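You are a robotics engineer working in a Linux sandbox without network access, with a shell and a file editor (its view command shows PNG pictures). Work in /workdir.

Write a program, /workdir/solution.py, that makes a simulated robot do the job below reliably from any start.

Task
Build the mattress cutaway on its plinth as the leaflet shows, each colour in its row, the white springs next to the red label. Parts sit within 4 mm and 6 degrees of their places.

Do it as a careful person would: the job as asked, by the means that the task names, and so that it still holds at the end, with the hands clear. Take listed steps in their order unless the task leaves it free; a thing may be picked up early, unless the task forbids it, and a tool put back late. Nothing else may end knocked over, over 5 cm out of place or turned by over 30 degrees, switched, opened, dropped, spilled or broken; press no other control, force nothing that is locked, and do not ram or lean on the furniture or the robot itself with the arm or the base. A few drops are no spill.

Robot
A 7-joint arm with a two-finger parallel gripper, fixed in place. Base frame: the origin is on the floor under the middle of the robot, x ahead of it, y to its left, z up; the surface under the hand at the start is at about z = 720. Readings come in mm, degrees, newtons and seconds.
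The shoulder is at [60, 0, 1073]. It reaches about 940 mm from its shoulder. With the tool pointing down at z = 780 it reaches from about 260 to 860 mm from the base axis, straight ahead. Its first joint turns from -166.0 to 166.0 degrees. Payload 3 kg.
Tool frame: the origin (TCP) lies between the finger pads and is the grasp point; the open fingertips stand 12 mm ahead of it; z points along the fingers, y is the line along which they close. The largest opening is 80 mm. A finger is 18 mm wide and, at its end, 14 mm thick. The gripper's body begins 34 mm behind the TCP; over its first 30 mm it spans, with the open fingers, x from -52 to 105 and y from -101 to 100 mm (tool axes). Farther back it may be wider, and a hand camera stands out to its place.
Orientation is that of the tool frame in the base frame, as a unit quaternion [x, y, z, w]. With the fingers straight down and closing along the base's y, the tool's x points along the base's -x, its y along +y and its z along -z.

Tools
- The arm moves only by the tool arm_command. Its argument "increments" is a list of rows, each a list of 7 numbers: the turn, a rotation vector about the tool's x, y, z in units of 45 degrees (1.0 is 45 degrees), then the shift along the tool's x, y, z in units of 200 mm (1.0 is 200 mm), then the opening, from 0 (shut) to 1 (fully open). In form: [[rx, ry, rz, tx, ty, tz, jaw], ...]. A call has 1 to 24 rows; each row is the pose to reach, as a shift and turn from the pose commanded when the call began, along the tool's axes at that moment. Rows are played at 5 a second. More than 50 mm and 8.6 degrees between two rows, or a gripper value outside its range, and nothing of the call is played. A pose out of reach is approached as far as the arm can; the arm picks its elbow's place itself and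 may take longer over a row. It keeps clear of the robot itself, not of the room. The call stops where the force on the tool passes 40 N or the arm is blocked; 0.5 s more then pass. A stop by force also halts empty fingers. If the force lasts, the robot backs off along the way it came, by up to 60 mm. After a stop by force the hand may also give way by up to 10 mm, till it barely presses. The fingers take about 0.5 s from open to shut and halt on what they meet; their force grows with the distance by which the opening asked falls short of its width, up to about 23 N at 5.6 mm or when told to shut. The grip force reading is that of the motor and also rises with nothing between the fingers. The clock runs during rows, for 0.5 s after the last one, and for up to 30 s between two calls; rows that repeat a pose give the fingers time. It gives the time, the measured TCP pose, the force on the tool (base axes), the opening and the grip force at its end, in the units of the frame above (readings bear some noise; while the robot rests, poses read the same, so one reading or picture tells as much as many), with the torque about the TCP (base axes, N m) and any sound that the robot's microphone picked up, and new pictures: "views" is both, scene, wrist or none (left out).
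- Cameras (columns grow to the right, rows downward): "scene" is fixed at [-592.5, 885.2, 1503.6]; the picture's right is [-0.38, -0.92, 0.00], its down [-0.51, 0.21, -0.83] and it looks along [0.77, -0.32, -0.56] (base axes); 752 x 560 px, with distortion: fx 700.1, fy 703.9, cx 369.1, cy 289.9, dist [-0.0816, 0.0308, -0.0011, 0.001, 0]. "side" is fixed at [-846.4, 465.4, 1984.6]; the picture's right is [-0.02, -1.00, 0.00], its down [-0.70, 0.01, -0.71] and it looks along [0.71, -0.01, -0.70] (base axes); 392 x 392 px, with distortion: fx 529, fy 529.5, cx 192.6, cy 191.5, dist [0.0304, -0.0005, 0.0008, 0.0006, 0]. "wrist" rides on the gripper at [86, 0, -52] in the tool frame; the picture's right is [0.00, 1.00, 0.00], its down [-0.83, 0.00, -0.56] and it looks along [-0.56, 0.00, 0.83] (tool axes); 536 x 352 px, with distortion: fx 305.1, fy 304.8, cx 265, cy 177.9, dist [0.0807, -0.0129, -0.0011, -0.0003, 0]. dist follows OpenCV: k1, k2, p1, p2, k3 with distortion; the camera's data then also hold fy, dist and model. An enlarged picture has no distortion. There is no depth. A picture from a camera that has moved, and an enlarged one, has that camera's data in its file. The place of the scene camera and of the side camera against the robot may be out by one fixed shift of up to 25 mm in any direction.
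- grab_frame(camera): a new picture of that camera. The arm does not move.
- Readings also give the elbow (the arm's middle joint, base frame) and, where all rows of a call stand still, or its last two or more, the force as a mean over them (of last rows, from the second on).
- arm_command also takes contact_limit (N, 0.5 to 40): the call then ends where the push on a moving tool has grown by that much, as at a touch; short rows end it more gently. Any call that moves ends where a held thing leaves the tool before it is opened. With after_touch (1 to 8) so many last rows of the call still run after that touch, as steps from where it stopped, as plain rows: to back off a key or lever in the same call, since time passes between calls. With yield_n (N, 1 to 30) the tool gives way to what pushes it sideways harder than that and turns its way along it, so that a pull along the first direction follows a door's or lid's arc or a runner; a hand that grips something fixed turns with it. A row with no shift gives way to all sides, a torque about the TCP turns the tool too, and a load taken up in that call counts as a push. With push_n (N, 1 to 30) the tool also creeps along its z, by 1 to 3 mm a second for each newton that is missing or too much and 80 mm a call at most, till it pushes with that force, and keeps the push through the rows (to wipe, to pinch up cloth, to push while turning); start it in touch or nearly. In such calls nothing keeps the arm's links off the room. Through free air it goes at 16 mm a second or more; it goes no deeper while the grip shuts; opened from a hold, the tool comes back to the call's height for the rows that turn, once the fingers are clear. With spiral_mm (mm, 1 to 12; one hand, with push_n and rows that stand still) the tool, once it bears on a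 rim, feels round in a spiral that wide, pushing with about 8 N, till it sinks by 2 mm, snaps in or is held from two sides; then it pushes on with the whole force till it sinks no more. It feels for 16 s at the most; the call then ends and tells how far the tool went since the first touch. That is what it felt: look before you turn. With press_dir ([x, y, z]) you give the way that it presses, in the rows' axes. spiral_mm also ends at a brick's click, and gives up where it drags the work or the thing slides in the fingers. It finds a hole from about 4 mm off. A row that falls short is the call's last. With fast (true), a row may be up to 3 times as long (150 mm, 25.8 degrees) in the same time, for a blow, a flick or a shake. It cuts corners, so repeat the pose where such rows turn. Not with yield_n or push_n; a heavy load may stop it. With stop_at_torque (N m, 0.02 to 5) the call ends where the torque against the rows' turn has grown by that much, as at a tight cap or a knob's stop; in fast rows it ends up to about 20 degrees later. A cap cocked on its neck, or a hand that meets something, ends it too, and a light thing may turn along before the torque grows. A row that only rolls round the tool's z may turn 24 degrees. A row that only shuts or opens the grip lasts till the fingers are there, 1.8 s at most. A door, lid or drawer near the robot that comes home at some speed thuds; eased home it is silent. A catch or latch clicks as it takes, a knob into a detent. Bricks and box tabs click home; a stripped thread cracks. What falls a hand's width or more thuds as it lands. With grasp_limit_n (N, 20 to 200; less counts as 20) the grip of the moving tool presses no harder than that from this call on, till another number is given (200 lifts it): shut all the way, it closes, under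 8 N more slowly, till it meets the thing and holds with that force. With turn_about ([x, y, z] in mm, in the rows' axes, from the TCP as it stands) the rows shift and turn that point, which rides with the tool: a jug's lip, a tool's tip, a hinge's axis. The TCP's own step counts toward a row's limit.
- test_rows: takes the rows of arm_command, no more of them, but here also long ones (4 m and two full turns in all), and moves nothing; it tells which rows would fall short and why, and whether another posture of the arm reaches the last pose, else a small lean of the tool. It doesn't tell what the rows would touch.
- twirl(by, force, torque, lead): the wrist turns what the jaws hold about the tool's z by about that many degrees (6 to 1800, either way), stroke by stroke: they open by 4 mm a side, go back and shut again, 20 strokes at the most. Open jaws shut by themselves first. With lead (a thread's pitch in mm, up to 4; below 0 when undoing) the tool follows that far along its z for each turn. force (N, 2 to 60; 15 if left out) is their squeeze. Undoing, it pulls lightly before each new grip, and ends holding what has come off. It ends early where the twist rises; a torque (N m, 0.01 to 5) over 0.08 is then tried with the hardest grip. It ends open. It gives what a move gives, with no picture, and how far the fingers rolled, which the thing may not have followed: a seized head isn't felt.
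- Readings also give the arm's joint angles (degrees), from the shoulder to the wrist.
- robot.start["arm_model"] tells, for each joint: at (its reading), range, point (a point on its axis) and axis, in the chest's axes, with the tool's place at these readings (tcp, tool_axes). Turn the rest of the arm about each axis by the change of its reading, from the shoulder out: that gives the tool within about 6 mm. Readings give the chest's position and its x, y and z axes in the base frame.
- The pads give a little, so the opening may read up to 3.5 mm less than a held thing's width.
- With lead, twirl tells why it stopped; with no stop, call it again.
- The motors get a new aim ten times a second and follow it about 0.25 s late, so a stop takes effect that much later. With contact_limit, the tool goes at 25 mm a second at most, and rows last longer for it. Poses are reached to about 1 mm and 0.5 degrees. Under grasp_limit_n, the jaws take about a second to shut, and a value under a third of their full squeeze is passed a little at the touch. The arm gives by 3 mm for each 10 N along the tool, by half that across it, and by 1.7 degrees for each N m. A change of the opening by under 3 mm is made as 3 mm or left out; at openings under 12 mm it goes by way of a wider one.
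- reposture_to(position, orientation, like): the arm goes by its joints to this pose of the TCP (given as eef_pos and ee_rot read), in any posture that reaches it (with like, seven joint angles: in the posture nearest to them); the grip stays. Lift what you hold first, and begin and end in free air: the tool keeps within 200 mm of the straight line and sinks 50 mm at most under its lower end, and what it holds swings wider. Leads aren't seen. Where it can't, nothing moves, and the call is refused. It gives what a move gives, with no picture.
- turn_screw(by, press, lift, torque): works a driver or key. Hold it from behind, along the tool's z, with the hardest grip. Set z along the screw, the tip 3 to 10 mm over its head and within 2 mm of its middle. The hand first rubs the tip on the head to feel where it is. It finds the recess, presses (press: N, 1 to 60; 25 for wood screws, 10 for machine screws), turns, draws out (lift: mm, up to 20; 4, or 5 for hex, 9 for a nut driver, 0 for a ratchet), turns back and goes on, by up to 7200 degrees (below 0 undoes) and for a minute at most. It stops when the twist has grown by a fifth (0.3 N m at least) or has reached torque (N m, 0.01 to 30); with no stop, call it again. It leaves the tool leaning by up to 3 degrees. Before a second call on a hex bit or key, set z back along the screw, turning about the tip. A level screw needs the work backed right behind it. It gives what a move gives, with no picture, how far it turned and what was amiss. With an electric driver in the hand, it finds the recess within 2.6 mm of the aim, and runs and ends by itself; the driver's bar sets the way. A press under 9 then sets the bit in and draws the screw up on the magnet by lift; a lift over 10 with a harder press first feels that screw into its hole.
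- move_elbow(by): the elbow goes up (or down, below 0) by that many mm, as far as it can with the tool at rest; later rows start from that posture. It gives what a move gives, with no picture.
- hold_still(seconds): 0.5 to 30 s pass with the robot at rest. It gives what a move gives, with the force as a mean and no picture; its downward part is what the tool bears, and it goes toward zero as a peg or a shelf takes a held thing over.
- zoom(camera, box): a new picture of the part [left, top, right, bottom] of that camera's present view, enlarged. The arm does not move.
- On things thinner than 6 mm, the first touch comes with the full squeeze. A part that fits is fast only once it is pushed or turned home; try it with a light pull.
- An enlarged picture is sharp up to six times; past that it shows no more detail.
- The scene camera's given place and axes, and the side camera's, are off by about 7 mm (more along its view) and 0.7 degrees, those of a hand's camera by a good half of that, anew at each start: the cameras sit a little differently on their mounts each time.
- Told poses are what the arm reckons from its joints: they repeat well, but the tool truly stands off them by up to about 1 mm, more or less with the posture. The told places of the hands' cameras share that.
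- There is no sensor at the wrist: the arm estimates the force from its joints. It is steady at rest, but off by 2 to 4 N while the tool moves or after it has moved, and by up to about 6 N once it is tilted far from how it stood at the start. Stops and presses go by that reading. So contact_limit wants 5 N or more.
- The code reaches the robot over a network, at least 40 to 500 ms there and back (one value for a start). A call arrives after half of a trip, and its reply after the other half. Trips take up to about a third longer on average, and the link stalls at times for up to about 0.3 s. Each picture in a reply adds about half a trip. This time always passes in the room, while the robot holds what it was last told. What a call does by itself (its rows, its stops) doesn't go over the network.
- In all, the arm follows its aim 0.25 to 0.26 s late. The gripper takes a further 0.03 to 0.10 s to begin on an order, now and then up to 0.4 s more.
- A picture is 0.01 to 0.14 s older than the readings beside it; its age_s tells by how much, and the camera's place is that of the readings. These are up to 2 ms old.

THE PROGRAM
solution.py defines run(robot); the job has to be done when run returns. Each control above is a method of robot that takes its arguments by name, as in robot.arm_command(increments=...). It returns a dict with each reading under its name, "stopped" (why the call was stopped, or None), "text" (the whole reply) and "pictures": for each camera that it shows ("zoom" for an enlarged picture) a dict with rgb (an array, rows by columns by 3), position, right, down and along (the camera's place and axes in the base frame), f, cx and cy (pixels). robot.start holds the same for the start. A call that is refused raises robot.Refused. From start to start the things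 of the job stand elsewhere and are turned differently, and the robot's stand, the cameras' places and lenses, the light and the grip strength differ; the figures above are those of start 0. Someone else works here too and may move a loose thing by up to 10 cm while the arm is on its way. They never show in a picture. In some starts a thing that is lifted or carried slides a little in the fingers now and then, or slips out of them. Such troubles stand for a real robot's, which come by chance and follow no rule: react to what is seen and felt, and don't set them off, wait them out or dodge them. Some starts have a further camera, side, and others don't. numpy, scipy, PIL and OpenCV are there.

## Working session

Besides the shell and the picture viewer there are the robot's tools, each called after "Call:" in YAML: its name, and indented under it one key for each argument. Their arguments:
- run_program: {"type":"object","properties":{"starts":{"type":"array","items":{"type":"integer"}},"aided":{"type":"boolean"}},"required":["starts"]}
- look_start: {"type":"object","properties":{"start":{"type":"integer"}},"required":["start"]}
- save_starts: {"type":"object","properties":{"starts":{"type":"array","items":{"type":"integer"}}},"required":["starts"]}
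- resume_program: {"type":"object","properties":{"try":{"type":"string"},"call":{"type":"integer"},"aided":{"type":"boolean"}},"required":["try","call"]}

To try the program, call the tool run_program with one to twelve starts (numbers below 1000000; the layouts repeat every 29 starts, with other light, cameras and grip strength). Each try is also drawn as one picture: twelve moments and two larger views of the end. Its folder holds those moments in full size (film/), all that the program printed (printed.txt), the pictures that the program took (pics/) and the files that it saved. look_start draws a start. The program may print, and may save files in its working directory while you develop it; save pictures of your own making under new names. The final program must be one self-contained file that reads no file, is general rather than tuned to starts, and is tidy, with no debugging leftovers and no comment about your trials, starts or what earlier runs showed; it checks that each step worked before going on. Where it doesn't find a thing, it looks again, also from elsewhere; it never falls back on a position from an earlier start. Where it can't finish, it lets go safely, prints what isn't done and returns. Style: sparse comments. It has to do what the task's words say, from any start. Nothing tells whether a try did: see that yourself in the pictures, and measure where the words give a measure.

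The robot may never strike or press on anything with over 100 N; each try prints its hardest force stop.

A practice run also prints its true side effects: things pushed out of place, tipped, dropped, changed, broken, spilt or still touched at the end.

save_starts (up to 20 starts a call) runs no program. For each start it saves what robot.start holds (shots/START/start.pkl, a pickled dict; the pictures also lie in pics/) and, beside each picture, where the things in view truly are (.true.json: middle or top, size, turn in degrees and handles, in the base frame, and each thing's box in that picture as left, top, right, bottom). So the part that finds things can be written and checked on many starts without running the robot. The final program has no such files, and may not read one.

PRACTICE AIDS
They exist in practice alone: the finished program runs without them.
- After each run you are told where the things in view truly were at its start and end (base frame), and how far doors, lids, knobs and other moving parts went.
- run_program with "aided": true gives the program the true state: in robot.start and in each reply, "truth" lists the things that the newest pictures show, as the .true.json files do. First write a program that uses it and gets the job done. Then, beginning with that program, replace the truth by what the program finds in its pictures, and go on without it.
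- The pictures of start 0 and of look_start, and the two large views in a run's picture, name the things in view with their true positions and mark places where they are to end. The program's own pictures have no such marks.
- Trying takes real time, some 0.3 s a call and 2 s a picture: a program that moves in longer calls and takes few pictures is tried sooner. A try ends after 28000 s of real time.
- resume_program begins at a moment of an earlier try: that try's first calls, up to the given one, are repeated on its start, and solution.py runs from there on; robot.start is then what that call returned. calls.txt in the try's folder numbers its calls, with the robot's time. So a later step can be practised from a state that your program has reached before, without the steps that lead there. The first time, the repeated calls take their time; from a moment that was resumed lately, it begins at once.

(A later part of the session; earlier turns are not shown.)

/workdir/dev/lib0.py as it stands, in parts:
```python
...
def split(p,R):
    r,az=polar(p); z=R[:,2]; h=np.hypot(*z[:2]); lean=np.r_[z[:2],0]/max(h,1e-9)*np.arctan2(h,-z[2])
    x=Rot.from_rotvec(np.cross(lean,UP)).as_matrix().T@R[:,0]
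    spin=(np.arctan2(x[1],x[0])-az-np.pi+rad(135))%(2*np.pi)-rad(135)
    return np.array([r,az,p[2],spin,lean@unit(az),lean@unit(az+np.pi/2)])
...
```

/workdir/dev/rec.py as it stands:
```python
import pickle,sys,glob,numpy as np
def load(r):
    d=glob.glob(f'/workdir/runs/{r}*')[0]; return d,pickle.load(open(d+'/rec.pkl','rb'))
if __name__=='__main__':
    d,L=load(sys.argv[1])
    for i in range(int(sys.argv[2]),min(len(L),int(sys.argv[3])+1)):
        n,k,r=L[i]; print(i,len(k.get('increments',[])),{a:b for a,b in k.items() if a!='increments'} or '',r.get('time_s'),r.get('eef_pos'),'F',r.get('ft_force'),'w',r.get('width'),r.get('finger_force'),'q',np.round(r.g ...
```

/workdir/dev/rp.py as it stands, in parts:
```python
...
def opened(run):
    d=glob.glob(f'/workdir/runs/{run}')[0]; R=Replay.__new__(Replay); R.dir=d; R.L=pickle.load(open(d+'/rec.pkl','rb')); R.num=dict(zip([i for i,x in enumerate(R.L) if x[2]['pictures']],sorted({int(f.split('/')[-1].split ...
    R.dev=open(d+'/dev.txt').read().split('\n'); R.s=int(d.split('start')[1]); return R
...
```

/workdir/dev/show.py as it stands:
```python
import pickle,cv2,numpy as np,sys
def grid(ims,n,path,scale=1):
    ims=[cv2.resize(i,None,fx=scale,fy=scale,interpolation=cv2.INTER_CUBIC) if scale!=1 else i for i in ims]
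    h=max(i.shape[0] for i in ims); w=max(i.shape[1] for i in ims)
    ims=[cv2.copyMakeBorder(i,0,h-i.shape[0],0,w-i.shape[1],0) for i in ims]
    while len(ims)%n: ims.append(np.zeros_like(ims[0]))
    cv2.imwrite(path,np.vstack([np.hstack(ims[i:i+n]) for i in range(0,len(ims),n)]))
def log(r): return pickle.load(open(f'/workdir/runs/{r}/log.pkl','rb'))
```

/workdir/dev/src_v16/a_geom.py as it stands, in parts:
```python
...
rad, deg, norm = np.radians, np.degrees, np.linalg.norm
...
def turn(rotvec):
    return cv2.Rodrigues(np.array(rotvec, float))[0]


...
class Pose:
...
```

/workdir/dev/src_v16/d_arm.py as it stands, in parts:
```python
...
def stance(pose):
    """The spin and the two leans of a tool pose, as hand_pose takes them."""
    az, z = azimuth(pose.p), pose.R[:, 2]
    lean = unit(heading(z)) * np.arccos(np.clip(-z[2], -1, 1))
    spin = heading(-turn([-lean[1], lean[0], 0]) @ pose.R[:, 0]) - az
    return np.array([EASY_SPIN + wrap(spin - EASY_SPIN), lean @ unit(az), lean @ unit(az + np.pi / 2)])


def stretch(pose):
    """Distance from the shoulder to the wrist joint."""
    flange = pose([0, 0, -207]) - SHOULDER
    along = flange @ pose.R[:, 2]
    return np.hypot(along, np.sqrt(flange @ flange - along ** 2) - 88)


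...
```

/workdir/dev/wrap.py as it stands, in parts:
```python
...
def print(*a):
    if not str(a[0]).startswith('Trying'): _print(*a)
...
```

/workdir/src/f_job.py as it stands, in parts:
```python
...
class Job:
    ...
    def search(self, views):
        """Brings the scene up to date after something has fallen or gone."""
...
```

```bash
cd /workdir && for d in runs/018_*; do echo "== $d"; grep -v "^pick\|put c.*gap \[[-0-9.]*\] \|insp c.*t0 $" $d/dev.txt | cut -c1-170 | head -22; done
```

```text
== runs/018_start120
survey c32 parts 15 mount [-1.9 -3.  -2.9 -0.1  0.3 -0.1  0.6] plinth [-1.1  0.7  8. ] y0.3 t0 bench [484.5 300. ] agree 0.51 gain [7.6 7.8 8.3]
  put c80 rail  inhand [-1. -0.  6.] t0 gap [12.3, 5.8, 15.6, 13.0, 13.1, 5.8] tip [0. 0.]
    plinth c91 fit-old [-0.4  0.2] y0.01 share 0.87 n 688  true-model [-1.1  0.7  8. ] y0.3 t0
  TROUBLE c137 the fingers did not close on the green part 
  FOLLOW c146 green [ 88. 625. 762.] -> gone
  FOLLOW c146 new green [137. 700. 762.]
  SEARCH c146 lacks [] new [('green', array([137., 700., 762.]), 0, '[ 0.6 -0.6  0. ] y0.0 t0')]
    plinth c263 fit-old [0.2 0.3] y0.01 share 0.99 n 482  true-model [-1.1  0.7  8. ] y0.3 t0
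    plinth c286 fit-old [0.  0.4] y0.03 share 0.99 n 480  true-model [-1.1  0.7  8. ] y0.3 t0
    plinth c311 fit-old [0.1 0.5] y0.03 share 1.00 n 474  true-model [-1.1  0.7  8. ] y0.3 t0
    NUDGE c317 12 (array([ 1.3, -1.8]), np.float64(-0.4), '[ 1.6 -2.7  0. ] y-1.0 t0') True
    plinth c326 fit-old [0.3 0.5] y0.01 share 1.00 n 471  true-model [-1.1  0.7  8. ] y0.3 t0
    NUDGE c326 11 (array([-0.3, -2.3]), np.float64(0.2), '[ 0.6 -1.5  0. ] y0.0 t0') False
    plinth c349 fit-old [0.1 0.6] y0.06 share 1.00 n 408  true-model [-1.1  0.7  8. ] y0.3 t0
    NUDGE c349 11 (array([-0.2, -2.3]), np.float64(0.2), '[ 0.6 -1.5  0. ] y0.0 t0') False
    plinth c371 fit-old [0.2 0.5] y0.08 share 1.00 n 407  true-model [-1.1  0.7  8. ] y0.3 t0
== runs/018_start121
survey c33 parts 15 mount [-0.5 -2.3  9.4  0.4  0.7  0.   0.4] plinth [0.5 0.3 8. ] y0.0 t0 bench [494.4 309.1] agree 0.67 gain [8.3 8.6 8.6]
  FOLLOW c76 green [199. 433. 762.] -> gone
  FOLLOW c76 new green [189. 494. 762.]
  TROUBLE c76 the green part is no longer where it was 
    plinth c196 fit-old [-0.2  1.3] y0.04 share 0.96 n 384 MOVED true-model [0.9 1.6 8. ] y-0.0 t0
    plinth c218 fit-old [0.1 0. ] y-0.02 share 0.98 n 349  true-model [0.9 1.6 8. ] y-0.0 t0
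    plinth c240 fit-old [-0.1  0.1] y-0.01 share 0.99 n 352  true-model [0.9 1.6 8. ] y-0.0 t0
    plinth c264 fit-old [0.  0.1] y-0.05 share 0.99 n 331  true-model [0.9 1.6 8. ] y-0.0 t0
    plinth c287 fit-old [0.2 0. ] y-0.02 share 0.99 n 324  true-model [0.9 1.6 8. ] y-0.0 t0
== runs/018_start122
survey c33 parts 15 mount [-2.9 -2.   4.1 -0.3  0.1  0.1  0.7] plinth [-1.  -0.1  8. ] y-0.4 t0 bench [486.7 302.1] agree 0.69 gain [10.1 10.7 11.8]
    plinth c228 fit-old [-0.2  1.2] y-0.01 share 0.97 n 378 MOVED true-model [-0.3  0.9  8. ] y-0.4 t0
    insp c228 10 seen [2.3 1.7] TRUE [ 2.1 -0.4  0. ] y0.0 t0 UNPLACED [9]
  TROUBLE c232 the fingers met something on the way down 
  SEARCH c239 lacks [] new []
  TROUBLE c244 the fingers met something on the way down 
  SEARCH c251 lacks [] new []
  TROUBLE c256 the fingers met something on the way down 
  SEARCH c263 lacks [] new []
  TROUBLE c268 the fingers met something on the way down 
  SEARCH c275 lacks [] new []
  TROUBLE c279 the fingers met something on the way down 
  SEARCH c287 lacks [] new []
  TROUBLE c291 the fingers met something on the way down 
  SEARCH c298 lacks [] new []
  TROUBLE c302 the fingers met something on the way down 
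  SEARCH c309 lacks [] new []
  TROUBLE c314 the fingers met something on the way down 
  SEARCH c321 lacks [] new []
  TROUBLE c327 the fingers met something on the way down 
  SEARCH c335 lacks [] new []
  TROUBLE c341 the fingers met something on the way down 
== runs/018_start123
survey c33 parts 15 mount [-3.5  0.7 -2.  -0.1 -0.3 -0.3  0.6] plinth [0.3 1.  8. ] y0.1 t0 bench [482.2 299.3] agree 0.55 gain [8.2 8.9 9.5]
    plinth c200 fit-old [-0.4  0.3] y0.03 share 0.95 n 457  true-model [0.3 1.  8. ] y0.1 t0
  STOP call 208 stopped in row 1: the held thing left the tool; the commanded pose is now the measured one
    plinth c223 fit-old [-0.4  0.4] y0.04 share 0.87 n 403  true-model [0.3 1.  8. ] y0.1 t0
  STOP call 231 stopped in row 1: the held thing left the tool; the commanded pose is now the measured one
    plinth c248 fit-old [-0.3  0.3] y0.01 share 0.87 n 401  true-model [0.3 1.  8. ] y0.1 t0
  STOP call 254 stopped in row 1: the held thing left the tool; the commanded pose is now the measured one
  STOP call 255 stopped in row 2: the held thing left the tool; the commanded pose is now the measured one
    plinth c271 fit-old [-0.3  0.3] y0.00 share 0.87 n 387  true-model [0.3 1.  8. ] y0.1 t0
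    plinth c291 fit-old [-0.3  0.3] y-0.01 share 0.98 n 392  true-model [0.3 1.  8. ] y0.1 t0
== runs/018_start124
survey c30 parts 15 mount [-2.8 -3.2  4.8 -0.3  0.4  0.2  0.4] plinth [ 0.9 -1.   8. ] y-0.3 t0 bench [488.8 304.2] agree 0.51 gain [11.1 10.7 10.9]
    plinth c203 fit-old [-0.5  0.6] y0.01 share 0.99 n 396  true-model [ 0.9 -1.   8. ] y-0.3 t0
    plinth c226 fit-old [-0.5  0.5] y-0.02 share 0.98 n 381  true-model [ 0.9 -1.   8. ] y-0.3 t0
    plinth c248 fit-old [-0.5  0.6] y-0.02 share 0.98 n 380  true-model [ 0.9 -1.   8. ] y-0.3 t0
    plinth c273 fit-old [-0.7  0.8] y-0.01 share 0.99 n 360  true-model [ 0.9 -1.   8. ] y-0.3 t0
    plinth c296 fit-old [-0.4  0.6] y-0.01 share 0.99 n 360  true-model [ 0.9 -1.   8. ] y-0.3 t0
== runs/018_start125
survey c33 parts 15 mount [ 1.4 -1.2  1.2 -0.3 -0.  -0.1  0.5] plinth [ 0.9 -0.8  8. ] y0.3 t0 bench [489. 300.] agree 0.55 gain [9.7 9.8 9.9]
    plinth c219 fit-old [0.2 0.8] y-0.00 share 0.99 n 469  true-model [ 0.9 -0.8  8. ] y0.3 t0
  TROUBLE c222 the arm fell short 
  SEARCH c229 lacks [] new []
  TROUBLE c232 the arm fell short 
  SEARCH c239 lacks [] new []
  TROUBLE c242 the arm fell short 
  SEARCH c249 lacks [] new []
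  TROUBLE c252 the arm fell short 
  SEARCH c259 lacks [] new []
  TROUBLE c262 the arm fell short 
  SEARCH c269 lacks [] new []
  TROUBLE c272 the arm fell short 
  SEARCH c279 lacks [] new []
  TROUBLE c282 the arm fell short 
  SEARCH c289 lacks [] new []
  TROUBLE c292 the arm fell short 
  SEARCH c299 lacks [] new []
  TROUBLE c302 the arm fell short 
  SEARCH c309 lacks [] new []
  TROUBLE c312 the arm fell short 
  SEARCH c319 lacks [] new []
== runs/018_start126
survey c30 parts 15 mount [ 0.2  0.9 -1.5  0.4 -0.3  0.3  0.5] plinth [-0.3 -0.6  8. ] y-0.4 t0 bench [484.5 300. ] agree 0.70 gain [9.3 9.1 9. ]
    plinth c203 fit-old [-0.   0.3] y-0.02 share 0.96 n 408  true-model [ 0.5 -0.   8. ] y-0.4 t0
    plinth c225 fit-old [-0.1  0.2] y-0.02 share 0.97 n 391  true-model [ 0.5 -0.   8. ] y-0.4 t0
    plinth c246 fit-old [0.  0.3] y-0.03 share 0.98 n 391  true-model [ 0.5 -0.   8. ] y-0.4 t0
    plinth c269 fit-old [-0.1  0.4] y-0.03 share 0.98 n 367  true-model [ 0.5 -0.   8. ] y-0.4 t0
    plinth c293 fit-old [-0.2  0.2] y-0.02 share 0.99 n 374  true-model [ 0.5 -0.   8. ] y-0.4 t0
== runs/018_start127
survey c31 parts 15 mount [-1.4 -3.2  6.3  0.1  0.2 -0.3  0.3] plinth [-0.3  0.2  8. ] y0.3 t0 bench [492.  304.3] agree 0.68 gain [8.9 9.1 9.2]
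  FOLLOW c104 blue [213. 442. 762.] -> gone
  FOLLOW c104 new blue [272. 485. 762.]
  TROUBLE c104 the blue part is no longer where it was 
    plinth c202 fit-old [-0.4  0.8] y-0.03 share 0.99 n 394  true-model [-0.3  0.2  8. ] y0.3 t0
    plinth c223 fit-old [-0.4  0.9] y-0.05 share 0.98 n 388  true-model [-0.3  0.2  8. ] y0.3 t0
    plinth c245 fit-old [-0.2  0.8] y-0.02 share 0.99 n 389  true-model [-0.3  0.2  8. ] y0.3 t0
    plinth c270 fit-old [-0.4  1. ] y-0.04 share 0.99 n 363  true-model [-0.3  0.2  8. ] y0.3 t0
    plinth c293 fit-old [-0.3  1.1] y-0.04 share 0.99 n 365 MOVED true-model [0.3 1.2 8. ] y0.4 t0
== runs/018_start128
survey c33 parts 15 mount [ 1.3 -4.2 -1.4 -0.1  0.3 -0.1  0.3] plinth [-0.1 -0.6  8. ] y-0.0 t0 bench [486.7 302.1] agree 0.71 gain [7.4 8.1 8.6]
    plinth c207 fit-old [0.5 0.3] y-0.00 share 0.97 n 394  true-model [-0.1 -0.6  8. ] y-0.0 t0
    plinth c231 fit-old [0.1 0.3] y0.06 share 0.98 n 411  true-model [-0.1 -0.6  8. ] y-0.0 t0
    plinth c254 fit-old [0.3 0.3] y0.01 share 0.98 n 399  true-model [-0.1 -0.6  8. ] y-0.0 t0
    plinth c278 fit-old [0.4 0.4] y0.01 share 0.99 n 350  true-model [-0.1 -0.6  8. ] y-0.0 t0
    plinth c302 fit-old [0.4 0.6] y0.01 share 0.98 n 342  true-model [-0.1 -0.6  8. ] y-0.0 t0
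== runs/018_start129
survey c33 parts 15 mount [-1.1 -3.3 -0.4 -0.7  0.4 -0.1  0.5] plinth [-0.1  0.8  8. ] y-0.5 t0 bench [488.8 302.1] agree 0.79 gain [8.  8.5 9. ]
    plinth c205 fit-old [0.3 0.4] y0.03 share 0.98 n 404  true-model [-0.1  0.8  8. ] y-0.5 t0
    plinth c229 fit-old [0.2 0.5] y0.03 share 0.98 n 386  true-model [-0.1  0.8  8. ] y-0.5 t0
    plinth c253 fit-old [0.3 0.4] y0.03 share 0.99 n 393  true-model [-0.1  0.8  8. ] y-0.5 t0
    NUDGE c253 11 (array([ 0.9, -2.7]), np.float64(0.2), '[ 0.5 -1.9  0. ] y1.0 t0') False
    plinth c276 fit-old [0.2 0.6] y0.03 share 0.99 n 355  true-model [-0.1  0.8  8. ] y-0.5 t0
    NUDGE c276 11 (array([ 0.8, -2.6]), np.float64(0.2), '[ 0.5 -1.9  0. ] y1.0 t0') False
    plinth c302 fit-old [0.4 0.7] y-0.01 share 0.99 n 341  true-model [-0.1  0.8  8. ] y-0.5 t0
== runs/018_start130
survey c30 parts 15 mount [ 2.4  1.2 -3.8 -0.4 -0.2  0.3  0.6] plinth [-0.2 -0.1  8. ] y-0.5 t0 bench [486.7 300. ] agree 0.41 gain [9.2 9.1 9.4]
  put c66 rail  inhand [ 0. -1. 10.] t0 gap [9.6, 13.0, 18.7, 16.2, 9.8, 9.8] tip [0. 0.]
    plinth c77 fit-old [-0.   0.2] y-0.06 share 0.90 n 932  true-model [0.4 0.7 8. ] y-0.5 t0
    plinth c227 fit-old [0.3 0.6] y-0.06 share 0.99 n 452  true-model [0.4 0.7 8. ] y-0.5 t0
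    plinth c249 fit-old [0.2 0.5] y-0.08 share 0.99 n 443  true-model [0.4 0.7 8. ] y-0.5 t0
    plinth c271 fit-old [0.4 0.7] y-0.09 share 1.00 n 446  true-model [0.4 0.7 8. ] y-0.5 t0
    plinth c291 fit-old [0.5 0.8] y-0.06 share 0.99 n 352  true-model [0.4 0.7 8. ] y-0.5 t0
    plinth c312 fit-old [0.4 0.5] y-0.07 share 0.98 n 351  true-model [0.4 0.7 8. ] y-0.5 t0
== runs/018_start131
survey c30 parts 15 mount [-2.9  2.5  7.  -0.1  0.2 -0.3  0.5] plinth [0.7 0.3 8. ] y-0.6 t0 bench [488.8 302.1] agree 0.67 gain [8.1 9.  9.9]
  put c113 green  inhand [-0.  0. -0.] t0 gap [3.7, 3.6, 3.7, 3.6, 3.7, 3.6] tip [0. 0.]
    plinth c123 fit-old [-0.3  0.4] y0.05 share 0.93 n 601  true-model [0.7 0.3 8. ] y-0.6 t0
    plinth c226 fit-old [1.2 0.6] y-0.10 share 0.96 n 431 MOVED true-model [ 0.4 -1.1  8. ] y-0.5 t0
    plinth c247 fit-old [-0.3  0.2] y0.08 share 0.96 n 379  true-model [ 0.4 -1.1  8. ] y-0.5 t0
    plinth c267 fit-old [-0.4  0.1] y0.02 share 0.97 n 382  true-model [ 0.4 -1.1  8. ] y-0.5 t0
    NUDGE c272 11 (array([-1.,  2.]), np.float64(0.4), '[-0.5  2.2  0. ] y1.0 t0') True
    plinth c281 fit-old [-0.6  0.3] y0.05 share 0.97 n 377  true-model [ 0.4 -1.1  8. ] y-0.5 t0
    plinth c301 fit-old [-0.9  0.2] y0.07 share 0.96 n 361  true-model [ 0.4 -1.1  8. ] y-0.5 t0
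    plinth c322 fit-old [-0.9  0.3] y0.03 share 0.96 n 354  true-model [ 0.4 -1.1  8. ] y-0.5 t0
```

```bash
cd /workdir && tail -n +28 runs/018_start122/dev.txt | cut -c1-170 | head -16; python3 dev/rec.py 018_start122 214 234 | cut -c1-220; echo; python3 dev/rec.py 018_start125 217 233 | cut -c1-260
```

```text
pick c184 t443 white err [-0.6  0.6  0. ] y0.0 t0 w 45.3 22.4 st [42. -0.  0.] str 509 el 1182
  put c191 white  inhand [-2.  0.  0.] t0 gap [-0.2] tip [ 6. -6.]
    insp c195 8 seen [0.1 1.6] TRUE [0.8 0.9 0. ] y0.0 t0 
pick c200 t480 white err [-0.8  0.5  0. ] y0.0 t0 w 45.5 22.3 st [59.  0.  0.] str 521 el 1181
  put c204 white  inhand [-1. -0. -0.] t0 gap [-0.5] tip [-6. -6.]
    insp c208 9 seen [0.9 3.5] TRUE [1.8 2.4 0. ] y0.0 t0 
pick c213 t513 white err [-0.5  1.2  0. ] y0.0 t0 w 45.5 22.1 st [50. -0. -0.] str 557 el 1155
  put c218 white  inhand [-1. -1.  0.] t0 gap [0.1] tip [0. 0.]
    plinth c228 fit-old [-0.2  1.2] y-0.01 share 0.97 n 378 MOVED true-model [-0.3  0.9  8. ] y-0.4 t0
    insp c228 10 seen [2.3 1.7] TRUE [ 2.1 -0.4  0. ] y0.0 t0 UNPLACED [9]
  TROUBLE c232 the fingers met something on the way down 
  SEARCH c239 lacks [] new []
  TROUBLE c244 the fingers met something on the way down 
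  SEARCH c251 lacks [] new []
  TROUBLE c256 the fingers met something on the way down 
  SEARCH c263 lacks [] new []
214 18  518.1 [295.1, 408.2, 914.6] F [0.1, 1.7, 0.6] w 45.5 21.7 q [-27, 63, 91, 137, -70, 71, -76] 
215 1 {'views': 'wrist'} 519.1 [295.1, 408.3, 914.5] F [0.0, 1.7, 0.6] w 45.5 22.4 q [-27, 63, 91, 136, -70, 71, -76] 
216 16 {'contact_limit': 6.0} 523.1 [295.2, 409.1, 835.6] F [0.6, 1.3, 1.2] w 45.5 22.0 q [-22, 65, 79, 136, -79, 65, -74] 
217 2  524.2 [295.4, 408.2, 835.6] F [0.0, 0.7, 0.1] w 45.5 22.9 q [-22, 65, 79, 136, -79, 65, -74] 
218 11 {'contact_limit': 6.0} 527.4 [295.4, 407.7, 819.5] F [0.9, -0.5, 1.6] w 45.5 21.8 q [-21, 65, 76, 136, -81, 63, -73] stopped in row 11: the force on the tool changed by as much as was ask
219 1  528.5 [295.4, 407.7, 819.5] F [0.9, -0.4, 1.4] w 53.7 0.1 q [-21, 65, 76, 136, -81, 63, -73] 
220 7  530.6 [295.6, 407.6, 860.2] F [-0.4, 1.2, -2.5] w 53.7 0.2 q [-24, 63, 82, 137, -76, 66, -75] 
221 14  534.2 [285.8, 371.8, 988.4] F [-0.3, 0.9, -0.4] w 79.6 0.0 q [-38, 47, 111, 148, -78, 79, -58] 
222 1 {'views': 'wrist'} 535.1 [286.0, 371.7, 988.3] F [0.0, 0.9, -0.5] w 79.6 0.1 q [-38, 47, 111, 148, -78, 79, -58] 
223 11  538.6 [400.9, 341.5, 990.8] F [0.1, 1.8, -0.2] w 79.6 0.0 q [-44, 61, 100, 132, -62, 78, -71] 
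224 1 {'views': 'wrist'} 539.5 [401.0, 341.7, 990.9] F [-0.3, 1.3, -0.2] w 79.6 0.1 q [-44, 61, 100, 132, -62, 78, -71] 
225 14  543.1 [343.6, 295.9, 991.2] F [1.5, 2.6, -1.1] w 79.6 0.1 q [-59, 54, 110, 146, -54, 70, -12] 
226 1 {'views': 'wrist'} 544.1 [343.7, 295.9, 991.1] F [1.5, 2.5, -1.1] w 79.6 0.2 q [-59, 54, 109, 146, -54, 70, -12] 
227 19  548.7 [311.0, 283.0, 985.7] F [0.3, 1.2, 1.5] w 79.6 0.0 q [-76, 53, 111, 157, -36, 50, 55] 
228 1 {'views': 'wrist'} 549.6 [311.1, 283.0, 985.7] F [0.2, 1.3, 1.6] w 79.6 0.1 q [-76, 53, 111, 157, -36, 50, 55] 
229 9  554.2 [299.3, 390.8, 889.3] F [0.4, 1.2, 1.2] w 79.6 0.1 q [-14, 45, 71, 123, -26, 73, 49] 
230 1 {'views': 'wrist'} 555.1 [299.1, 390.8, 889.4] F [0.2, 1.3, 1.0] w 79.6 0.0 q [-14, 44, 71, 123, -26, 73, 49] 
231 14  559.3 [257.3, 368.2, 848.8] F [0.3, 2.1, 1.4] w 58.5 0.1 q [-26, 40, 79, 148, -64, 44, 23] 
232 7 {'contact_limit': 6.0} 560.9 [256.7, 368.4, 839.0] F [0.6, 0.9, -0.1] w 58.5 0.0 q [-23, 40, 76, 147, -65, 43, 24] stopped in row 4: the force on the tool changed by as much as was aske
233 6  562.8 [257.3, 368.2, 879.1] F [0.1, 1.2, -0.2] w 58.5 0.1 q [-32, 39, 87, 148, -59, 47, 20] 
234 24  568.4 [324.3, 353.2, 989.6] F [0.0, 1.1, -0.5] w 79.6 0.0 q [-43, 62, 104, 140, -61, 78, -70] 

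217 1 {'views': 'wrist'} 491.9 [462.5, 103.8, 990.9] F [-1.0, 0.5, 0.9] w 80.0 0.0 q [-94, 46, 111, 146, -48, 64, -16] 
218 19  496.3 [427.3, 110.2, 985.7] F [-0.5, 2.8, 3.1] w 80.0 0.1 q [-110, 46, 114, 156, -26, 46, 48] 
219 1 {'views': 'wrist'} 497.1 [427.1, 110.2, 985.7] F [0.4, 3.2, 3.5] w 80.0 0.1 q [-110, 46, 114, 156, -26, 46, 48] 
220 23  503.9 [369.7, -16.8, 899.0] F [0.0, 2.6, 0.4] w 80.0 0.1 q [-105, 30, 112, 158, -56, 72, -17] 
221 1 {'views': 'wrist'} 504.7 [369.8, -16.7, 899.1] F [0.0, 2.7, 0.3] w 80.0 0.0 q [-105, 30, 112, 158, -56, 72, -17] 
222 10  508.3 [355.6, -55.4, 776.6] F [-1.7, 2.1, 1.5] w 70.0 0.0 q [-163, -12, 163, 169, 28, 1, -123] 
223 6  510.1 [355.2, -55.9, 815.8] F [-0.5, 1.6, 0.4] w 70.0 0.2 q [-117, 4, 98, 171, -35, 13, -79] 
224 10  512.7 [357.3, -129.9, 935.8] F [-0.1, 1.9, 1.5] w 80.0 0.0 q [-148, 49, 116, 164, -53, 58, -79] 
225 1 {'views': 'wrist'} 513.5 [357.4, -129.5, 935.7] F [0.1, 1.8, 1.1] w 80.0 0.2 q [-148, 49, 116, 164, -53, 58, -79] 
226 8  515.8 [376.0, -133.3, 932.8] F [-1.0, 2.2, 2.6] w 80.0 0.1 q [-136, 33, 112, 152, -35, 64, -57] 
227 1 {'views': 'wrist'} 516.5 [376.0, -133.3, 932.9] F [-1.1, 2.0, 2.5] w 80.0 0.0 q [-136, 33, 112, 152, -35, 64, -57] 
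228 1  517.4 [376.0, -133.4, 932.9] F [-1.1, 2.2, 2.4] w 80.0 0.1 q [-136, 33, 112, 152, -35, 64, -57] 
229 1 {'views': 'wrist'} 518.2 [376.0, -133.3, 933.0] F [-1.1, 2.1, 2.4] w 80.0 0.0 q [-136, 33, 112, 152, -35, 64, -57] 
230 8  521.6 [372.3, -16.7, 898.9] F [-3.6, 1.7, 0.8] w 80.0 0.1 q [-125, 16, 132, 159, -45, 61, -25] 
231 1 {'views': 'wrist'} 522.3 [372.3, -16.9, 898.9] F [-3.4, 1.8, 0.7] w 80.0 0.2 q [-125, 17, 132, 159, -45, 61, -26] 
232 10  525.3 [355.2, -56.5, 776.5] F [-1.7, 0.4, 1.4] w 70.0 0.0 q [-165, -11, 164, 169, 28, 2, -124] 
233 6  527.1 [355.4, -55.8, 816.1] F [-1.3, 0.9, 1.4] w 70.0 0.0 q [-122, 3, 104, 171, -30, 12, -84] 
```

```bash
cd /workdir && cat dev/rec.py dev/core.py | head -70; grep -h "insp" runs/018_start122/dev.txt
```

```text
import pickle,sys,glob,numpy as np
def load(r):
    d=glob.glob(f'/workdir/runs/{r}*')[0]; return d,pickle.load(open(d+'/rec.pkl','rb'))
if __name__=='__main__':
    d,L=load(sys.argv[1])
    for i in range(int(sys.argv[2]),min(len(L),int(sys.argv[3])+1)):
        n,k,r=L[i]; print(i,len(k.get('increments',[])),{a:b for a,b in k.items() if a!='increments'} or '',r.get('time_s'),r.get('eef_pos'),'F',r.get('ft_force'),'w',r.get('width'),r.get('finger_force'),'q',np.round(r.get('joint angles',[])).astype(int).tolist(),(r.get('stopped') or '')[:70])
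import sys,glob,json,pickle,time; sys.path.insert(0,'/workdir/dev')
for f in sorted(glob.glob('/workdir/src/[a-y]_*.py')): exec(compile(open(f).read(),f,'exec'))
from show import grid as sheet, log
np.set_printoptions(precision=2,suppress=True,linewidth=200)
KINDS=['plinth']+['white']*3+['blue']*3+['green']*3+['rail']*2+['pink','cream','teal','panel']
def true_things(T):
    out=[]
    for k,t in zip(KINDS,T):
        out.append(Thing(k,level(*t['centre'][:2],t['foot_top_z'][0]+SHAPES[k][0].half[2],rad(t['yaw']+(90 if k=='rail' else 0)))))
    return out
def full(s):
    for c in('side','scene'):
        try: T=json.load(open(f'/workdir/shots/{s}/pics/000_{c}.true.json'))['things']
        except FileNotFoundError: continue
        if len(T)==16: return true_things(T)
def mkview(d,o): return View(d,Pose(*d['tool']),d['width'],o)
def draw(v,things,k=2,edges=True):
    im=cv2.resize(v.picture['rgb'][...,::-1],None,fx=k,fy=k,interpolation=cv2.INTER_CUBIC).copy()
    for t in things:
        for s in t.solids:
            P=t.pose(s.outline(t.pose.local(v.camera().p))[0])
            if not len(P): continue
            ok=v.shows(P,[o for o in things if o is not t])
            for u in v.project(P[ok]): cv2.circle(im,tuple(np.round((u+.5)*k-.5).astype(int)),1,(0,0,255) if s.colour else (255,0,255),-1)
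    return im
    insp c50 0 seen [1.  0.7] TRUE [ 0.5 -1.5  0. ] y1.0 t0 
    insp c65 1 seen [-0.1 -0.4] TRUE [ 0.3 -0.6  0. ] y-0.0 t0 
    insp c84 2 seen [-0.   0.4] TRUE [-1.2 -0.2  0. ] y0.0 t0 
    insp c99 3 seen [-0.7  0.2] TRUE [-0.2 -0.2  0. ] y0.0 t0 
    insp c119 4 seen [ 0.1 -0.4] TRUE [ 0.  -0.2  0. ] y0.0 t0 
    insp c135 5 seen [-0.1  1.1] TRUE [0.2 0.  0. ] y0.0 t0 
    insp c149 6 seen [-1.3  0. ] TRUE [-1.6 -0.1  0. ] y0.0 t0 
    insp c179 7 seen [-0.9  0.2] TRUE [-0.7 -0.7  0. ] y0.0 t0 
    insp c195 8 seen [0.1 1.6] TRUE [0.8 0.9 0. ] y0.0 t0 
    insp c208 9 seen [0.9 3.5] TRUE [1.8 2.4 0. ] y0.0 t0 
    insp c228 10 seen [2.3 1.7] TRUE [ 2.1 -0.4  0. ] y0.0 t0 UNPLACED [9]
```

```bash
cd /workdir/dev && cat > t13.py <<'EOF'
from rp import *
R=opened('018_start125')
print(R.L[0][2]['arm_model'])
for i in (220,221,222,223):
    n,k,r=R.L[i]; P=Pose(r['eef_pos'],Rotation.from_quat(r['ee_rot']).as_matrix()); print(i,P.p,deg(stance(P)),stretch(P),r['elbow'],r['joint angles']); print(r['text'][:600] if i==222 else '')
n,k,r=R.L[221]; P=Pose(r['eef_pos'],Rotation.from_quat(r['ee_rot']).as_matrix())
for row in R.L[222][1]['increments']:
    row=np.array(row); Q=P*Pose(row[3:6]*200,turn(row[:3]*rad(45))); print(Q.p,deg(stance(Q)),stretch(Q))
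for i in range(0,222,8): print(i,np.round(R.L[i][2]['joint angles']),np.round(R.L[i][2]['elbow']),np.round(R.L[i][2]['eef_pos']))
EOF
python3 t13.py
```

```text
{'at': [14.34, -27.73, 0.27, 158.38, 0.16, 49.35, 14.54], 'range': [[-164.0, 164.0], [-99.0, 99.0], [-164.0, 164.0], [6.0, 174.0], [-164.0, 164.0], [-33.0, 179.0], [-209.0, 119.0]], 'point': [[60.0, 0.0, 0.0], [60.0, 0.0, 0.0], [-82.4, -36.4, 279.7], [-11.8, -18.0, 318.1], [322.3, 68.5, 130.5], [322.3, 68.5, 130.5], [407.5, 90.5, 23.5]], 'axis': [[0.0, 0.0, 1.0], [-0.2477, 0.9688, 0.0], [-0.4508, -0.1153, 0.8852], [-0.2518, 0.9678, -0.0022], [0.7346, 0.1896, -0.6514], [-0.2501, 0.9682, -0.0001], [0.0001, -0.0001, -1.0]], 'slides': [False, False, False, False, False, False, False], 'tcp': [407.5, 90.5, -76.5], 'tool_axes': [[-1.0, 0.001, -0.0001], [0.001, 1.0, -0.0001], [0.0001, -0.0001, -1.0]]}
220 [369.7 -16.8 899. ] [ 71.28  -9.58 -29.41] 275.0389389663113 [100.0, -146.1, 1362.0] [-105.0, 29.8, 111.5, 158.1, -56.3, 71.5, -16.7]

221 [369.8 -16.7 899.1] [ 71.26  -9.59 -29.41] 275.17138668425486 [100.0, -146.1, 1362.0] [-105.0, 29.8, 111.5, 158.1, -56.3, 71.5, -16.7]

222 [355.6 -55.4 776.6] [105.56  -0.83  -2.85] 233.26823821274826 [201.0, 17.1, 1366.9] [-163.4, -11.5, 163.2, 169.1, 28.2, 1.4, -123.0]
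time_s: 508.3
eef_pos: [355.6, -55.4, 776.6]
ee_rot: [0.737, -0.676, 0.007, 0.025]
ft_force: [-1.7, 2.1, 1.5]
moment: [-0.19, -0.25, -0.09]
width: 70.0
finger_force: 0.0
joint angles: [-163.4, -11.5, 163.2, 169.1, 28.2, 1.4, -123.0]
elbow: [201.0, 17.1, 1366.9]
out of reach, approached as far as the arm can: row 9 (row 9: joint 1, 3 at its end (1 is at the shoulder); short by 10.0 mm and 3.0 degrees)
joints allow a turn about the tool's z of: [280.0, -80.0]
chest position: [-0.1, -0.0, 1073.0]
chest axes: [[1.0, 0.0, 0.0], [0.0, 1.0, 0.0001], [0.0, -0.0001, 1.0]]
223 [355.2 -55.9 815.8] [105.59  -0.89  -2.96] 221.34589801346243 [128.0, -47.0, 1388.8] [-116.7, 4.2, 98.0, 170.7, -34.9, 12.6, -79.3]

[369.42 -17.74 895.79] [ 72.18  -9.35 -28.69] 273.0280276273653
[368.31 -20.77 886.19] [ 74.85  -8.64 -26.6 ] 266.9722536968071
[366.59 -25.47 871.24] [ 79.02  -7.53 -23.35] 258.1381620852928
[364.42 -31.41 852.39] [ 84.27  -6.14 -19.25] 248.3557198828848
[362.01 -37.99 831.51] [ 90.09  -4.61 -14.7 ] 239.79272448368704
[359.61 -44.56 810.62] [ 95.9   -3.07 -10.16] 234.20190380348336
[357.44 -50.5  791.78] [101.15  -1.69  -6.06] 232.10317873400643
[355.71 -55.21 776.82] [105.31  -0.59  -2.8 ] 232.56947003104798
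[354.61 -58.23 767.22] [107.98   0.11  -0.71] 233.87736258125824
[354.23 -59.27 763.91] [108.9    0.36   0.01] 234.5087968473171
0 [ 14. -28.   0. 158.   0.  49.  14.] [ -12.  -18. 1391.] [408.  91. 996.]
8 [ 28.   2.  10. 104. -34.  83. -72.] [ 135.   55. 1386.] [ 562.  248. 1173.]
16 [-10.   2. -24. 104. -33.  82. -73.] [ 141.  -48. 1386.] [ 460. -392. 1173.]
24 [ 25.  -2. -12. 144.  -1.  38. -88.] [ 128.   13. 1392.] [507. 103. 933.]
32 [ 29. -12. -15. 156.  20.  37.   2.] [  80.  -14. 1399.] [436. 123. 932.]
40 [ 28.  14. -10. 126.   4.  40. -73.] [ 204.   59. 1360.] [588. 168. 913.]
48 [ 11.  34. -19.  96. -22.  61. -64.] [ 302.   19. 1292.] [ 698. -139.  922.]
56 [ 30.   3.  -2. 160.   1.  17. -61.] [ 149.   47. 1384.] [396. 175. 833.]
64 [ 42.  44.  15.  87. -50.  59. -65.] [ 254.  199. 1245.] [546. 519. 867.]
72 [  6.  17.   6. 138.  -4.  26.  -1.] [ 227.   28. 1352.] [544. 115. 835.]
80 [ 27.  36.  32. 113. -30.  39. -21.] [ 258.  148. 1286.] [387. 514. 827.]
88 [ -6.   5.  22. 157.  -6.  18.  14.] [ 167.   20. 1381.] [435. 120. 835.]
96 [ 44.  56.  34.  74. -68.  65. -72.] [ 242.  243. 1193.] [424. 673. 866.]
104 [-47.  -9.  65. 153.  26.  23. -32.] [ 105.   62. 1391.] [489. 118. 914.]
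112 [-43.  10.  53. 153. -23.  12.   3.] [ 181.  -23. 1375.] [489. 117. 859.]
120 [-94. -28. 146. 134.  37.  26. -68.] [ 122.  205. 1319.] [399. 368. 797.]
128 [-106.  -20.  132.  139.    8.   24. -128.] [ 165.  137. 1350.] [535. 181. 862.]
136 [-104.  -42.  145.  111.   38.   39.  -55.] [ 168.  244. 1262.] [516. 405. 797.]
144 [-105.  -32.  118.  104.   20.   92.  -20.] [ 182.  176. 1319.] [534. 190. 987.]
152 [-111.  -68.  143.   62.   55.   45.  -43.] [ 222.  278. 1129.] [618. 610. 829.]
160 [-108.  -23.  131.  136.   39.   45. -156.] [ 173.  143. 1344.] [485. 179. 837.]
168 [-86. -52. 142.  89.  37.  53. -65.] [  92.  292. 1216.] [372. 624. 827.]
176 [-106.  -31.  137.  130.   29.   28. -128.] [ 175.  191. 1311.] [540. 231. 822.]
184 [-111.  -48.  144.   95.   36.   50.  -64.] [ 207.  244. 1234.] [595. 416. 827.]
192 [-89. -24. 124. 140.  31.  39. -28.] [ 124.  174. 1342.] [448. 234. 838.]
200 [  9.  66.  58.  82. -59.  64. -14.] [ 352.  118. 1161.] [516. 546. 827.]
208 [-49.  54.  73. 133. -71.  55. -65.] [ 297. -152. 1239.] [494. 225. 835.]
216 [-94.  46. 111. 146. -48.  64. -16.] [ 123. -209. 1316.] [462. 104. 991.]
```

```bash
cd /workdir/dev && cat > t13.py <<'EOF'
from rp import *
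import sys
for d in sorted(glob.glob('/workdir/runs/%s_*'%sys.argv[1])):
    R=opened(d.split('/')[-1]); Q=np.array([r['joint angles'] for n,k,r in R.L if 'joint angles' in r]); E=np.array([r['elbow'] for n,k,r in R.L if 'elbow' in r])
    ins=[int(re.search(r'c(\d+)',l).group(1)) for l in R.dev if 'insp' in l]
    print(R.s,'min',Q.min(0).round().astype(int),'max',Q.max(0).round().astype(int),'elz',E[:,2].min(),'q3@insp',[int(Q[i,2]) for i in ins],'short',sum('out of reach' in r.get('text','') for n,k,r in R.L),'repost',sum(n=='reposture_to' for n,k,r in R.L))
EOF
python3 t13.py 018
```

```text
120 min [ -79  -18  -15   62 -138   24 -110] max [ 69  85 104 154  35 110  68] elz 1071.9 q3@insp [12, 19, 48, 58, 58, 64, 90, 72, 77, 98, 99, 101, 73, 100, 102, 103] short 0 repost 0
121 min [ -83  -13  -26   50 -138   14 -136] max [ 87  90 106 154  51 112  91] elz 1024.0 q3@insp [2, 54, 53, 58, 66, 77, 76, 78, 101, 78, 99, 101, 101, 101, 106] short 0 repost 0
122 min [ -99  -34  -33   54 -102  -28 -141] max [ 91  87 143 166  48 103  95] elz 1054.1 q3@insp [0, 32, 44, 64, 74, 82, 80, 76, 111, 72, 110] short 0 repost 0
123 min [-124  -59  -20   53 -138   16 -129] max [ 88  82 150 160  42 103  81] elz 1080.0 q3@insp [2, 13, 36, 52, 62, 65, 99, 68, 72, 103, 103, 109, 114, 131, 134] short 0 repost 0
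124 min [ -69   -9  -12   55 -138   19  -94] max [ 69  88 105 156  25 112  84] elz 1036.0 q3@insp [22, 57, 55, 60, 68, 79, 79, 80, 103, 78, 99, 101, 101, 101, 104] short 0 repost 0
125 min [-165  -73  -33   57  -73    1 -158] max [ 48  69 164 171  59  95  48] elz 1104.0 q3@insp [-1, 7, 12, 26, 116, 136, 118, 140, 124, 58, 114] short 12 repost 0
126 min [ -73   -7  -17   48 -139   17  -98] max [ 73  88 107 158  25 111  80] elz 1047.0 q3@insp [33, 46, 53, 59, 67, 78, 80, 86, 89, 84, 100, 102, 102, 102, 106] short 0 repost 0
127 min [-140  -82  -12   58 -138    7 -151] max [ 74  69 164 150  93 111  51] elz 1058.8 q3@insp [16, 99, 124, 123, 118, 124, 126, 118, 120, 121, 121, 130, 73, 114, 123] short 0 repost 0
128 min [ -70  -34   -5   52 -139   20  -92] max [ 70  83 103 155  24 113  80] elz 1083.1 q3@insp [32, 43, 47, 55, 62, 71, 72, 75, 101, 78, 98, 100, 100, 100, 101] short 0 repost 0
129 min [ -87  -22  -31   60 -100   14 -115] max [ 89  87 108 159  25 108  75] elz 1058.1 q3@insp [5, 18, 21, 33, 51, 65, 70, 73, 82, 83, 102, 104, 104, 104, 105] short 0 repost 0
130 min [ -66  -17  -13   54 -138    3 -107] max [ 81  83  99 146  32 115 112] elz 1067.8 q3@insp [19, 3, 28, 35, 50, 54, 79, 76, 78, 93, 96, 95, 95, 96, 99] short 0 repost 0
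131 min [ -78  -15  -14   48 -138   23 -107] max [ 85  80 118 154  41 105  58] elz 1067.9 q3@insp [5, 7, 27, 41, 48, 57, 93, 61, 67, 98, 100, 104, 52, 108, 116, 117] short 0 repost 0
```

```bash
cd /workdir/dev && cat > t14.py <<'EOF'
import glob,re,sys,numpy as np
np.set_printoptions(precision=2,suppress=True,linewidth=200)
rows=[]
for pat in sys.argv[1:]:
  for d in sorted(glob.glob('/workdir/runs/%s_*'%pat)):
    tip=None
    for l in open(d+'/dev.txt'):
        m=re.search(r'put c\d+ (\w+)  inhand.*tip \[(.*)\]',l)
        if m: kind=m.group(1); tip=np.array(m.group(2).split(),float)
        m=re.search(r'insp c\d+ (\d+) seen \[(.*?)\] TRUE \[(.*?)\]',l)
        if m and tip is not None:
            rows.append((int(m.group(1)),tip,np.array(m.group(2).split(),float),np.array(m.group(3).split(),float)[:2])); tip=None
for i in range(15):
    r=[x for x in rows if x[0]==i]; T=np.array([x[3] for x in r]); S=np.array([x[2] for x in r]); P=np.array([x[1] for x in r])
    print(i,len(r),'tip',P.mean(0),'true mean',T.mean(0),'sd',T.std(0),'max',np.abs(T).max(0),'maxnorm %.1f'%np.linalg.norm(T,axis=1).max(),'seen-true',(S-T).mean(0),(S-T).std(0))
r=[x for x in rows if 2<=x[0]<=10 and np.linalg.norm(x[1])>5]
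a=np.array([x[3]@x[1]/np.linalg.norm(x[1]) for x in r]); print(len(a),'along tip',a.mean(),a.std(),a.min(),a.max())
EOF
python3 t14.py 016 018
```

```text
0 24 tip [0. 0.] true mean [-0.09 -0.31] sd [0.54 0.78] max [1.  1.6] maxnorm 1.7 seen-true [0.8  0.34] [0.43 0.95]
1 24 tip [0. 0.] true mean [-0.16  0.17] sd [0.53 0.71] max [1.6 1.3] maxnorm 1.6 seen-true [-0.63  0.05] [0.49 0.71]
2 24 tip [0. 0.] true mean [-0.37 -0.17] sd [0.89 0.59] max [2.1 1.2] maxnorm 2.3 seen-true [ 0.75 -0.25] [0.72 0.73]
3 24 tip [0. 0.] true mean [-0.38  0.08] sd [0.88 0.71] max [1.9 1.6] maxnorm 2.1 seen-true [-0.27 -0.28] [0.54 0.61]
4 24 tip [0. 0.] true mean [-0.21 -0.16] sd [0.77 0.68] max [1.6 1.5] maxnorm 1.6 seen-true [ 0.25 -0.34] [0.51 0.61]
5 24 tip [ 8. -8.] true mean [-0.53 -0.5 ] sd [1.28 1.07] max [2.9 2.6] maxnorm 3.3 seen-true [0.35 0.1 ] [0.53 0.86]
6 24 tip [-8. -8.] true mean [ 0.3  -0.12] sd [1.16 0.98] max [3.1 2.6] maxnorm 3.1 seen-true [-0.1  -0.01] [0.53 0.6 ]
7 25 tip [-0.16 -4.48] true mean [-0.13 -0.08] sd [1.02 1.4 ] max [2.1 3.2] maxnorm 3.2 seen-true [0.11 0.11] [0.61 1.12]
8 24 tip [ 6.42 -6.42] true mean [-0.7   0.45] sd [0.82 0.84] max [2.6 2. ] maxnorm 2.8 seen-true [0.41 0.43] [0.65 0.94]
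9 24 tip [-6.5 -6.5] true mean [0.77 0.9 ] sd [1.18 0.83] max [3.2 2.5] maxnorm 3.5 seen-true [-0.26  0.28] [0.56 0.74]
10 24 tip [ 0.46 -2.46] true mean [ 0.29 -0.4 ] sd [0.82 0.73] max [2.1 1.9] maxnorm 2.1 seen-true [0.11 0.4 ] [0.64 0.75]
11 21 tip [0. 0.] true mean [-0.32 -0.38] sd [0.84 0.78] max [2.3 1.9] maxnorm 2.4 seen-true [ 0.17 -0.16] [0.66 0.57]
12 21 tip [  0. -16.] true mean [ 0.06 -0.65] sd [0.94 0.88] max [2.2 2.7] maxnorm 3.1 seen-true [0.17 0.33] [0.48 1.  ]
13 21 tip [  0.   -18.95] true mean [ 0.04 -0.42] sd [1.03 0.55] max [2.3 1.3] maxnorm 2.6 seen-true [0.06 0.85] [0.59 0.82]
14 21 tip [0. 0.] true mean [-0.17 -0.35] sd [1.57 0.76] max [3.6 1.6] maxnorm 3.6 seen-true [ 0.16 -0.09] [1.25 0.81]
102 along tip -0.49348972857003276 1.3492180907560225 -3.323401871576774 3.0405591591021546
```

```bash
cd /workdir/dev && python3 t14.py 018 | tail -6; grep -h -A3 "pick.*panel" ../runs/018*/dev.txt | grep -v "^--\|plinth" | cut -c1-130
```

```text
10 12 tip [-0.67 -2.67] true mean [ 0.28 -0.43] sd [0.79 0.68] max [2.1 1.9] maxnorm 2.1 seen-true [0.04 0.65] [0.39 0.63]
11 10 tip [0. 0.] true mean [-0.35 -0.62] sd [0.83 0.96] max [1.8 1.9] maxnorm 2.4 seen-true [0.21 0.15] [0.66 0.43]
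12 10 tip [  0. -16.] true mean [ 0.14 -0.89] sd [1.01 1.11] max [1.6 2.7] maxnorm 3.1 seen-true [0.28 0.66] [0.41 1.03]
13 10 tip [  0.  -18.6] true mean [-0.07 -0.37] sd [1.11 0.65] max [2.3 1.2] maxnorm 2.6 seen-true [0.11 0.9 ] [0.54 0.68]
14 10 tip [0. 0.] true mean [-0.22 -0.4 ] sd [0.55 0.88] max [1.1 1.6] maxnorm 1.8 seen-true [0.3  0.26] [0.62 0.71]
51 along tip -0.4302280502027964 1.2771759215639098 -2.9698484809835 2.545584412271571
pick c355 t812 panel err [-0.2  0.6  0. ] y-0.1 t0 w 6.0 26.1 st [-32.   0.   0.] str 579 el 1156
  put c361 panel  inhand [-1.  0. -0.] t0 gap [0.5] tip [0. 0.]
    insp c371 14 seen [-0.2 -0.5] TRUE [ 0.3 -0.8  0. ] y0.0 t0 
pick c271 t647 panel err [-0.3 -0.8  0. ] y-0.4 t0 w 5.9 40.0 st [19. 28. 10.] str 698 el 1024
  put c276 panel  inhand [ 1.  0. -0.] t0 gap [-0.6] tip [ 0. -0.]
    insp c287 14 seen [0.2 0.3] TRUE [-0.7 -1.5  0. ] y0.0 t0 
pick c277 t704 panel err [ 0.1 -0.1  0. ] y-0.6 t0 w 6.1 37.0 st [106.   0.  -0.] str 608 el 1180
  put c281 panel  inhand [-1. -0. -0.] t0 gap [-0.7] tip [0. 0.]
    insp c291 14 seen [ 0.6 -0.4] TRUE [-0.5 -0.1  0. ] y-0.0 t0 
pick c281 t670 panel err [1.5 0.8 0. ] y0.6 t0 w 33.9 32.2 st [ 0. 30.  0.] str 687 el 1036
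  put c286 panel  inhand [-1.  0.  0.] t0 gap [-0.3] tip [-0.  0.]
    insp c296 14 seen [0.3 1. ] TRUE [-0.7  0.6  0. ] y0.0 t0 
pick c276 t662 panel err [ 0.4 -0.2  0. ] y-0.2 t0 w 33.8 35.8 st [91.  0.  0.] str 702 el 1048
  put c283 panel  inhand [-0.  0. -0.] t0 gap [-0.5] tip [-0. -0.]
    insp c293 14 seen [-0.6 -1.1] TRUE [-1.1 -1.2  0. ] y0.0 t0 
pick c279 t667 panel err [-0.1  0.2  0. ] y-0.4 t0 w 6.1 33.6 st [-5. 30. -3.] str 681 el 1058
  put c283 panel  inhand [ 0.  0. -0.] t0 gap [0.0] tip [ 0. -0.]
    insp c293 14 seen [ 0.7 -0. ] TRUE [ 0.2 -0.8  0. ] y0.0 t0 
pick c284 t698 panel err [-0.8  1.   0. ] y-0.1 t0 w 6.0 24.2 st [109.   0.   0.] str 602 el 1083
  put c291 panel  inhand [-0. -0. -0.] t0 gap [0.1] tip [0. 0.]
    insp c302 14 seen [-0.8  0. ] TRUE [-0.5 -0.1  0. ] y0.0 t0 
pick c284 t675 panel err [-0.8  0.8  0. ] y0.1 t0 w 6.0 20.6 st [45.  0. -0.] str 681 el 1058
  put c291 panel  inhand [-0. -1. -0.] t0 gap [-0.2] tip [0. 0.]
    insp c302 14 seen [-0.1 -1.3] TRUE [ 0.2 -0.9  0. ] y0.0 t0 
pick c298 t719 panel err [-0.   1.2  0. ] y-0.4 t0 w 6.0 30.7 st [109.   0.  -0.] str 693 el 1068
  put c302 panel  inhand [-1. -0. -0.] t0 gap [0.1] tip [0. 0.]
    insp c312 14 seen [-0.8 -0.1] TRUE [-0.2 -0.8  0. ] y-0.0 t0 
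pick c307 t718 panel err [-1.   1.1  0. ] y-0.1 t0 w 6.0 28.1 st [103.   0.   0.] str 703 el 1067
  put c312 panel  inhand [ 2. -0. -0.] t0 gap [-0.3] tip [0. 0.]
    insp c322 14 seen [1.5 0.7] TRUE [0.8 1.6 0. ] y0.0 t0 
```

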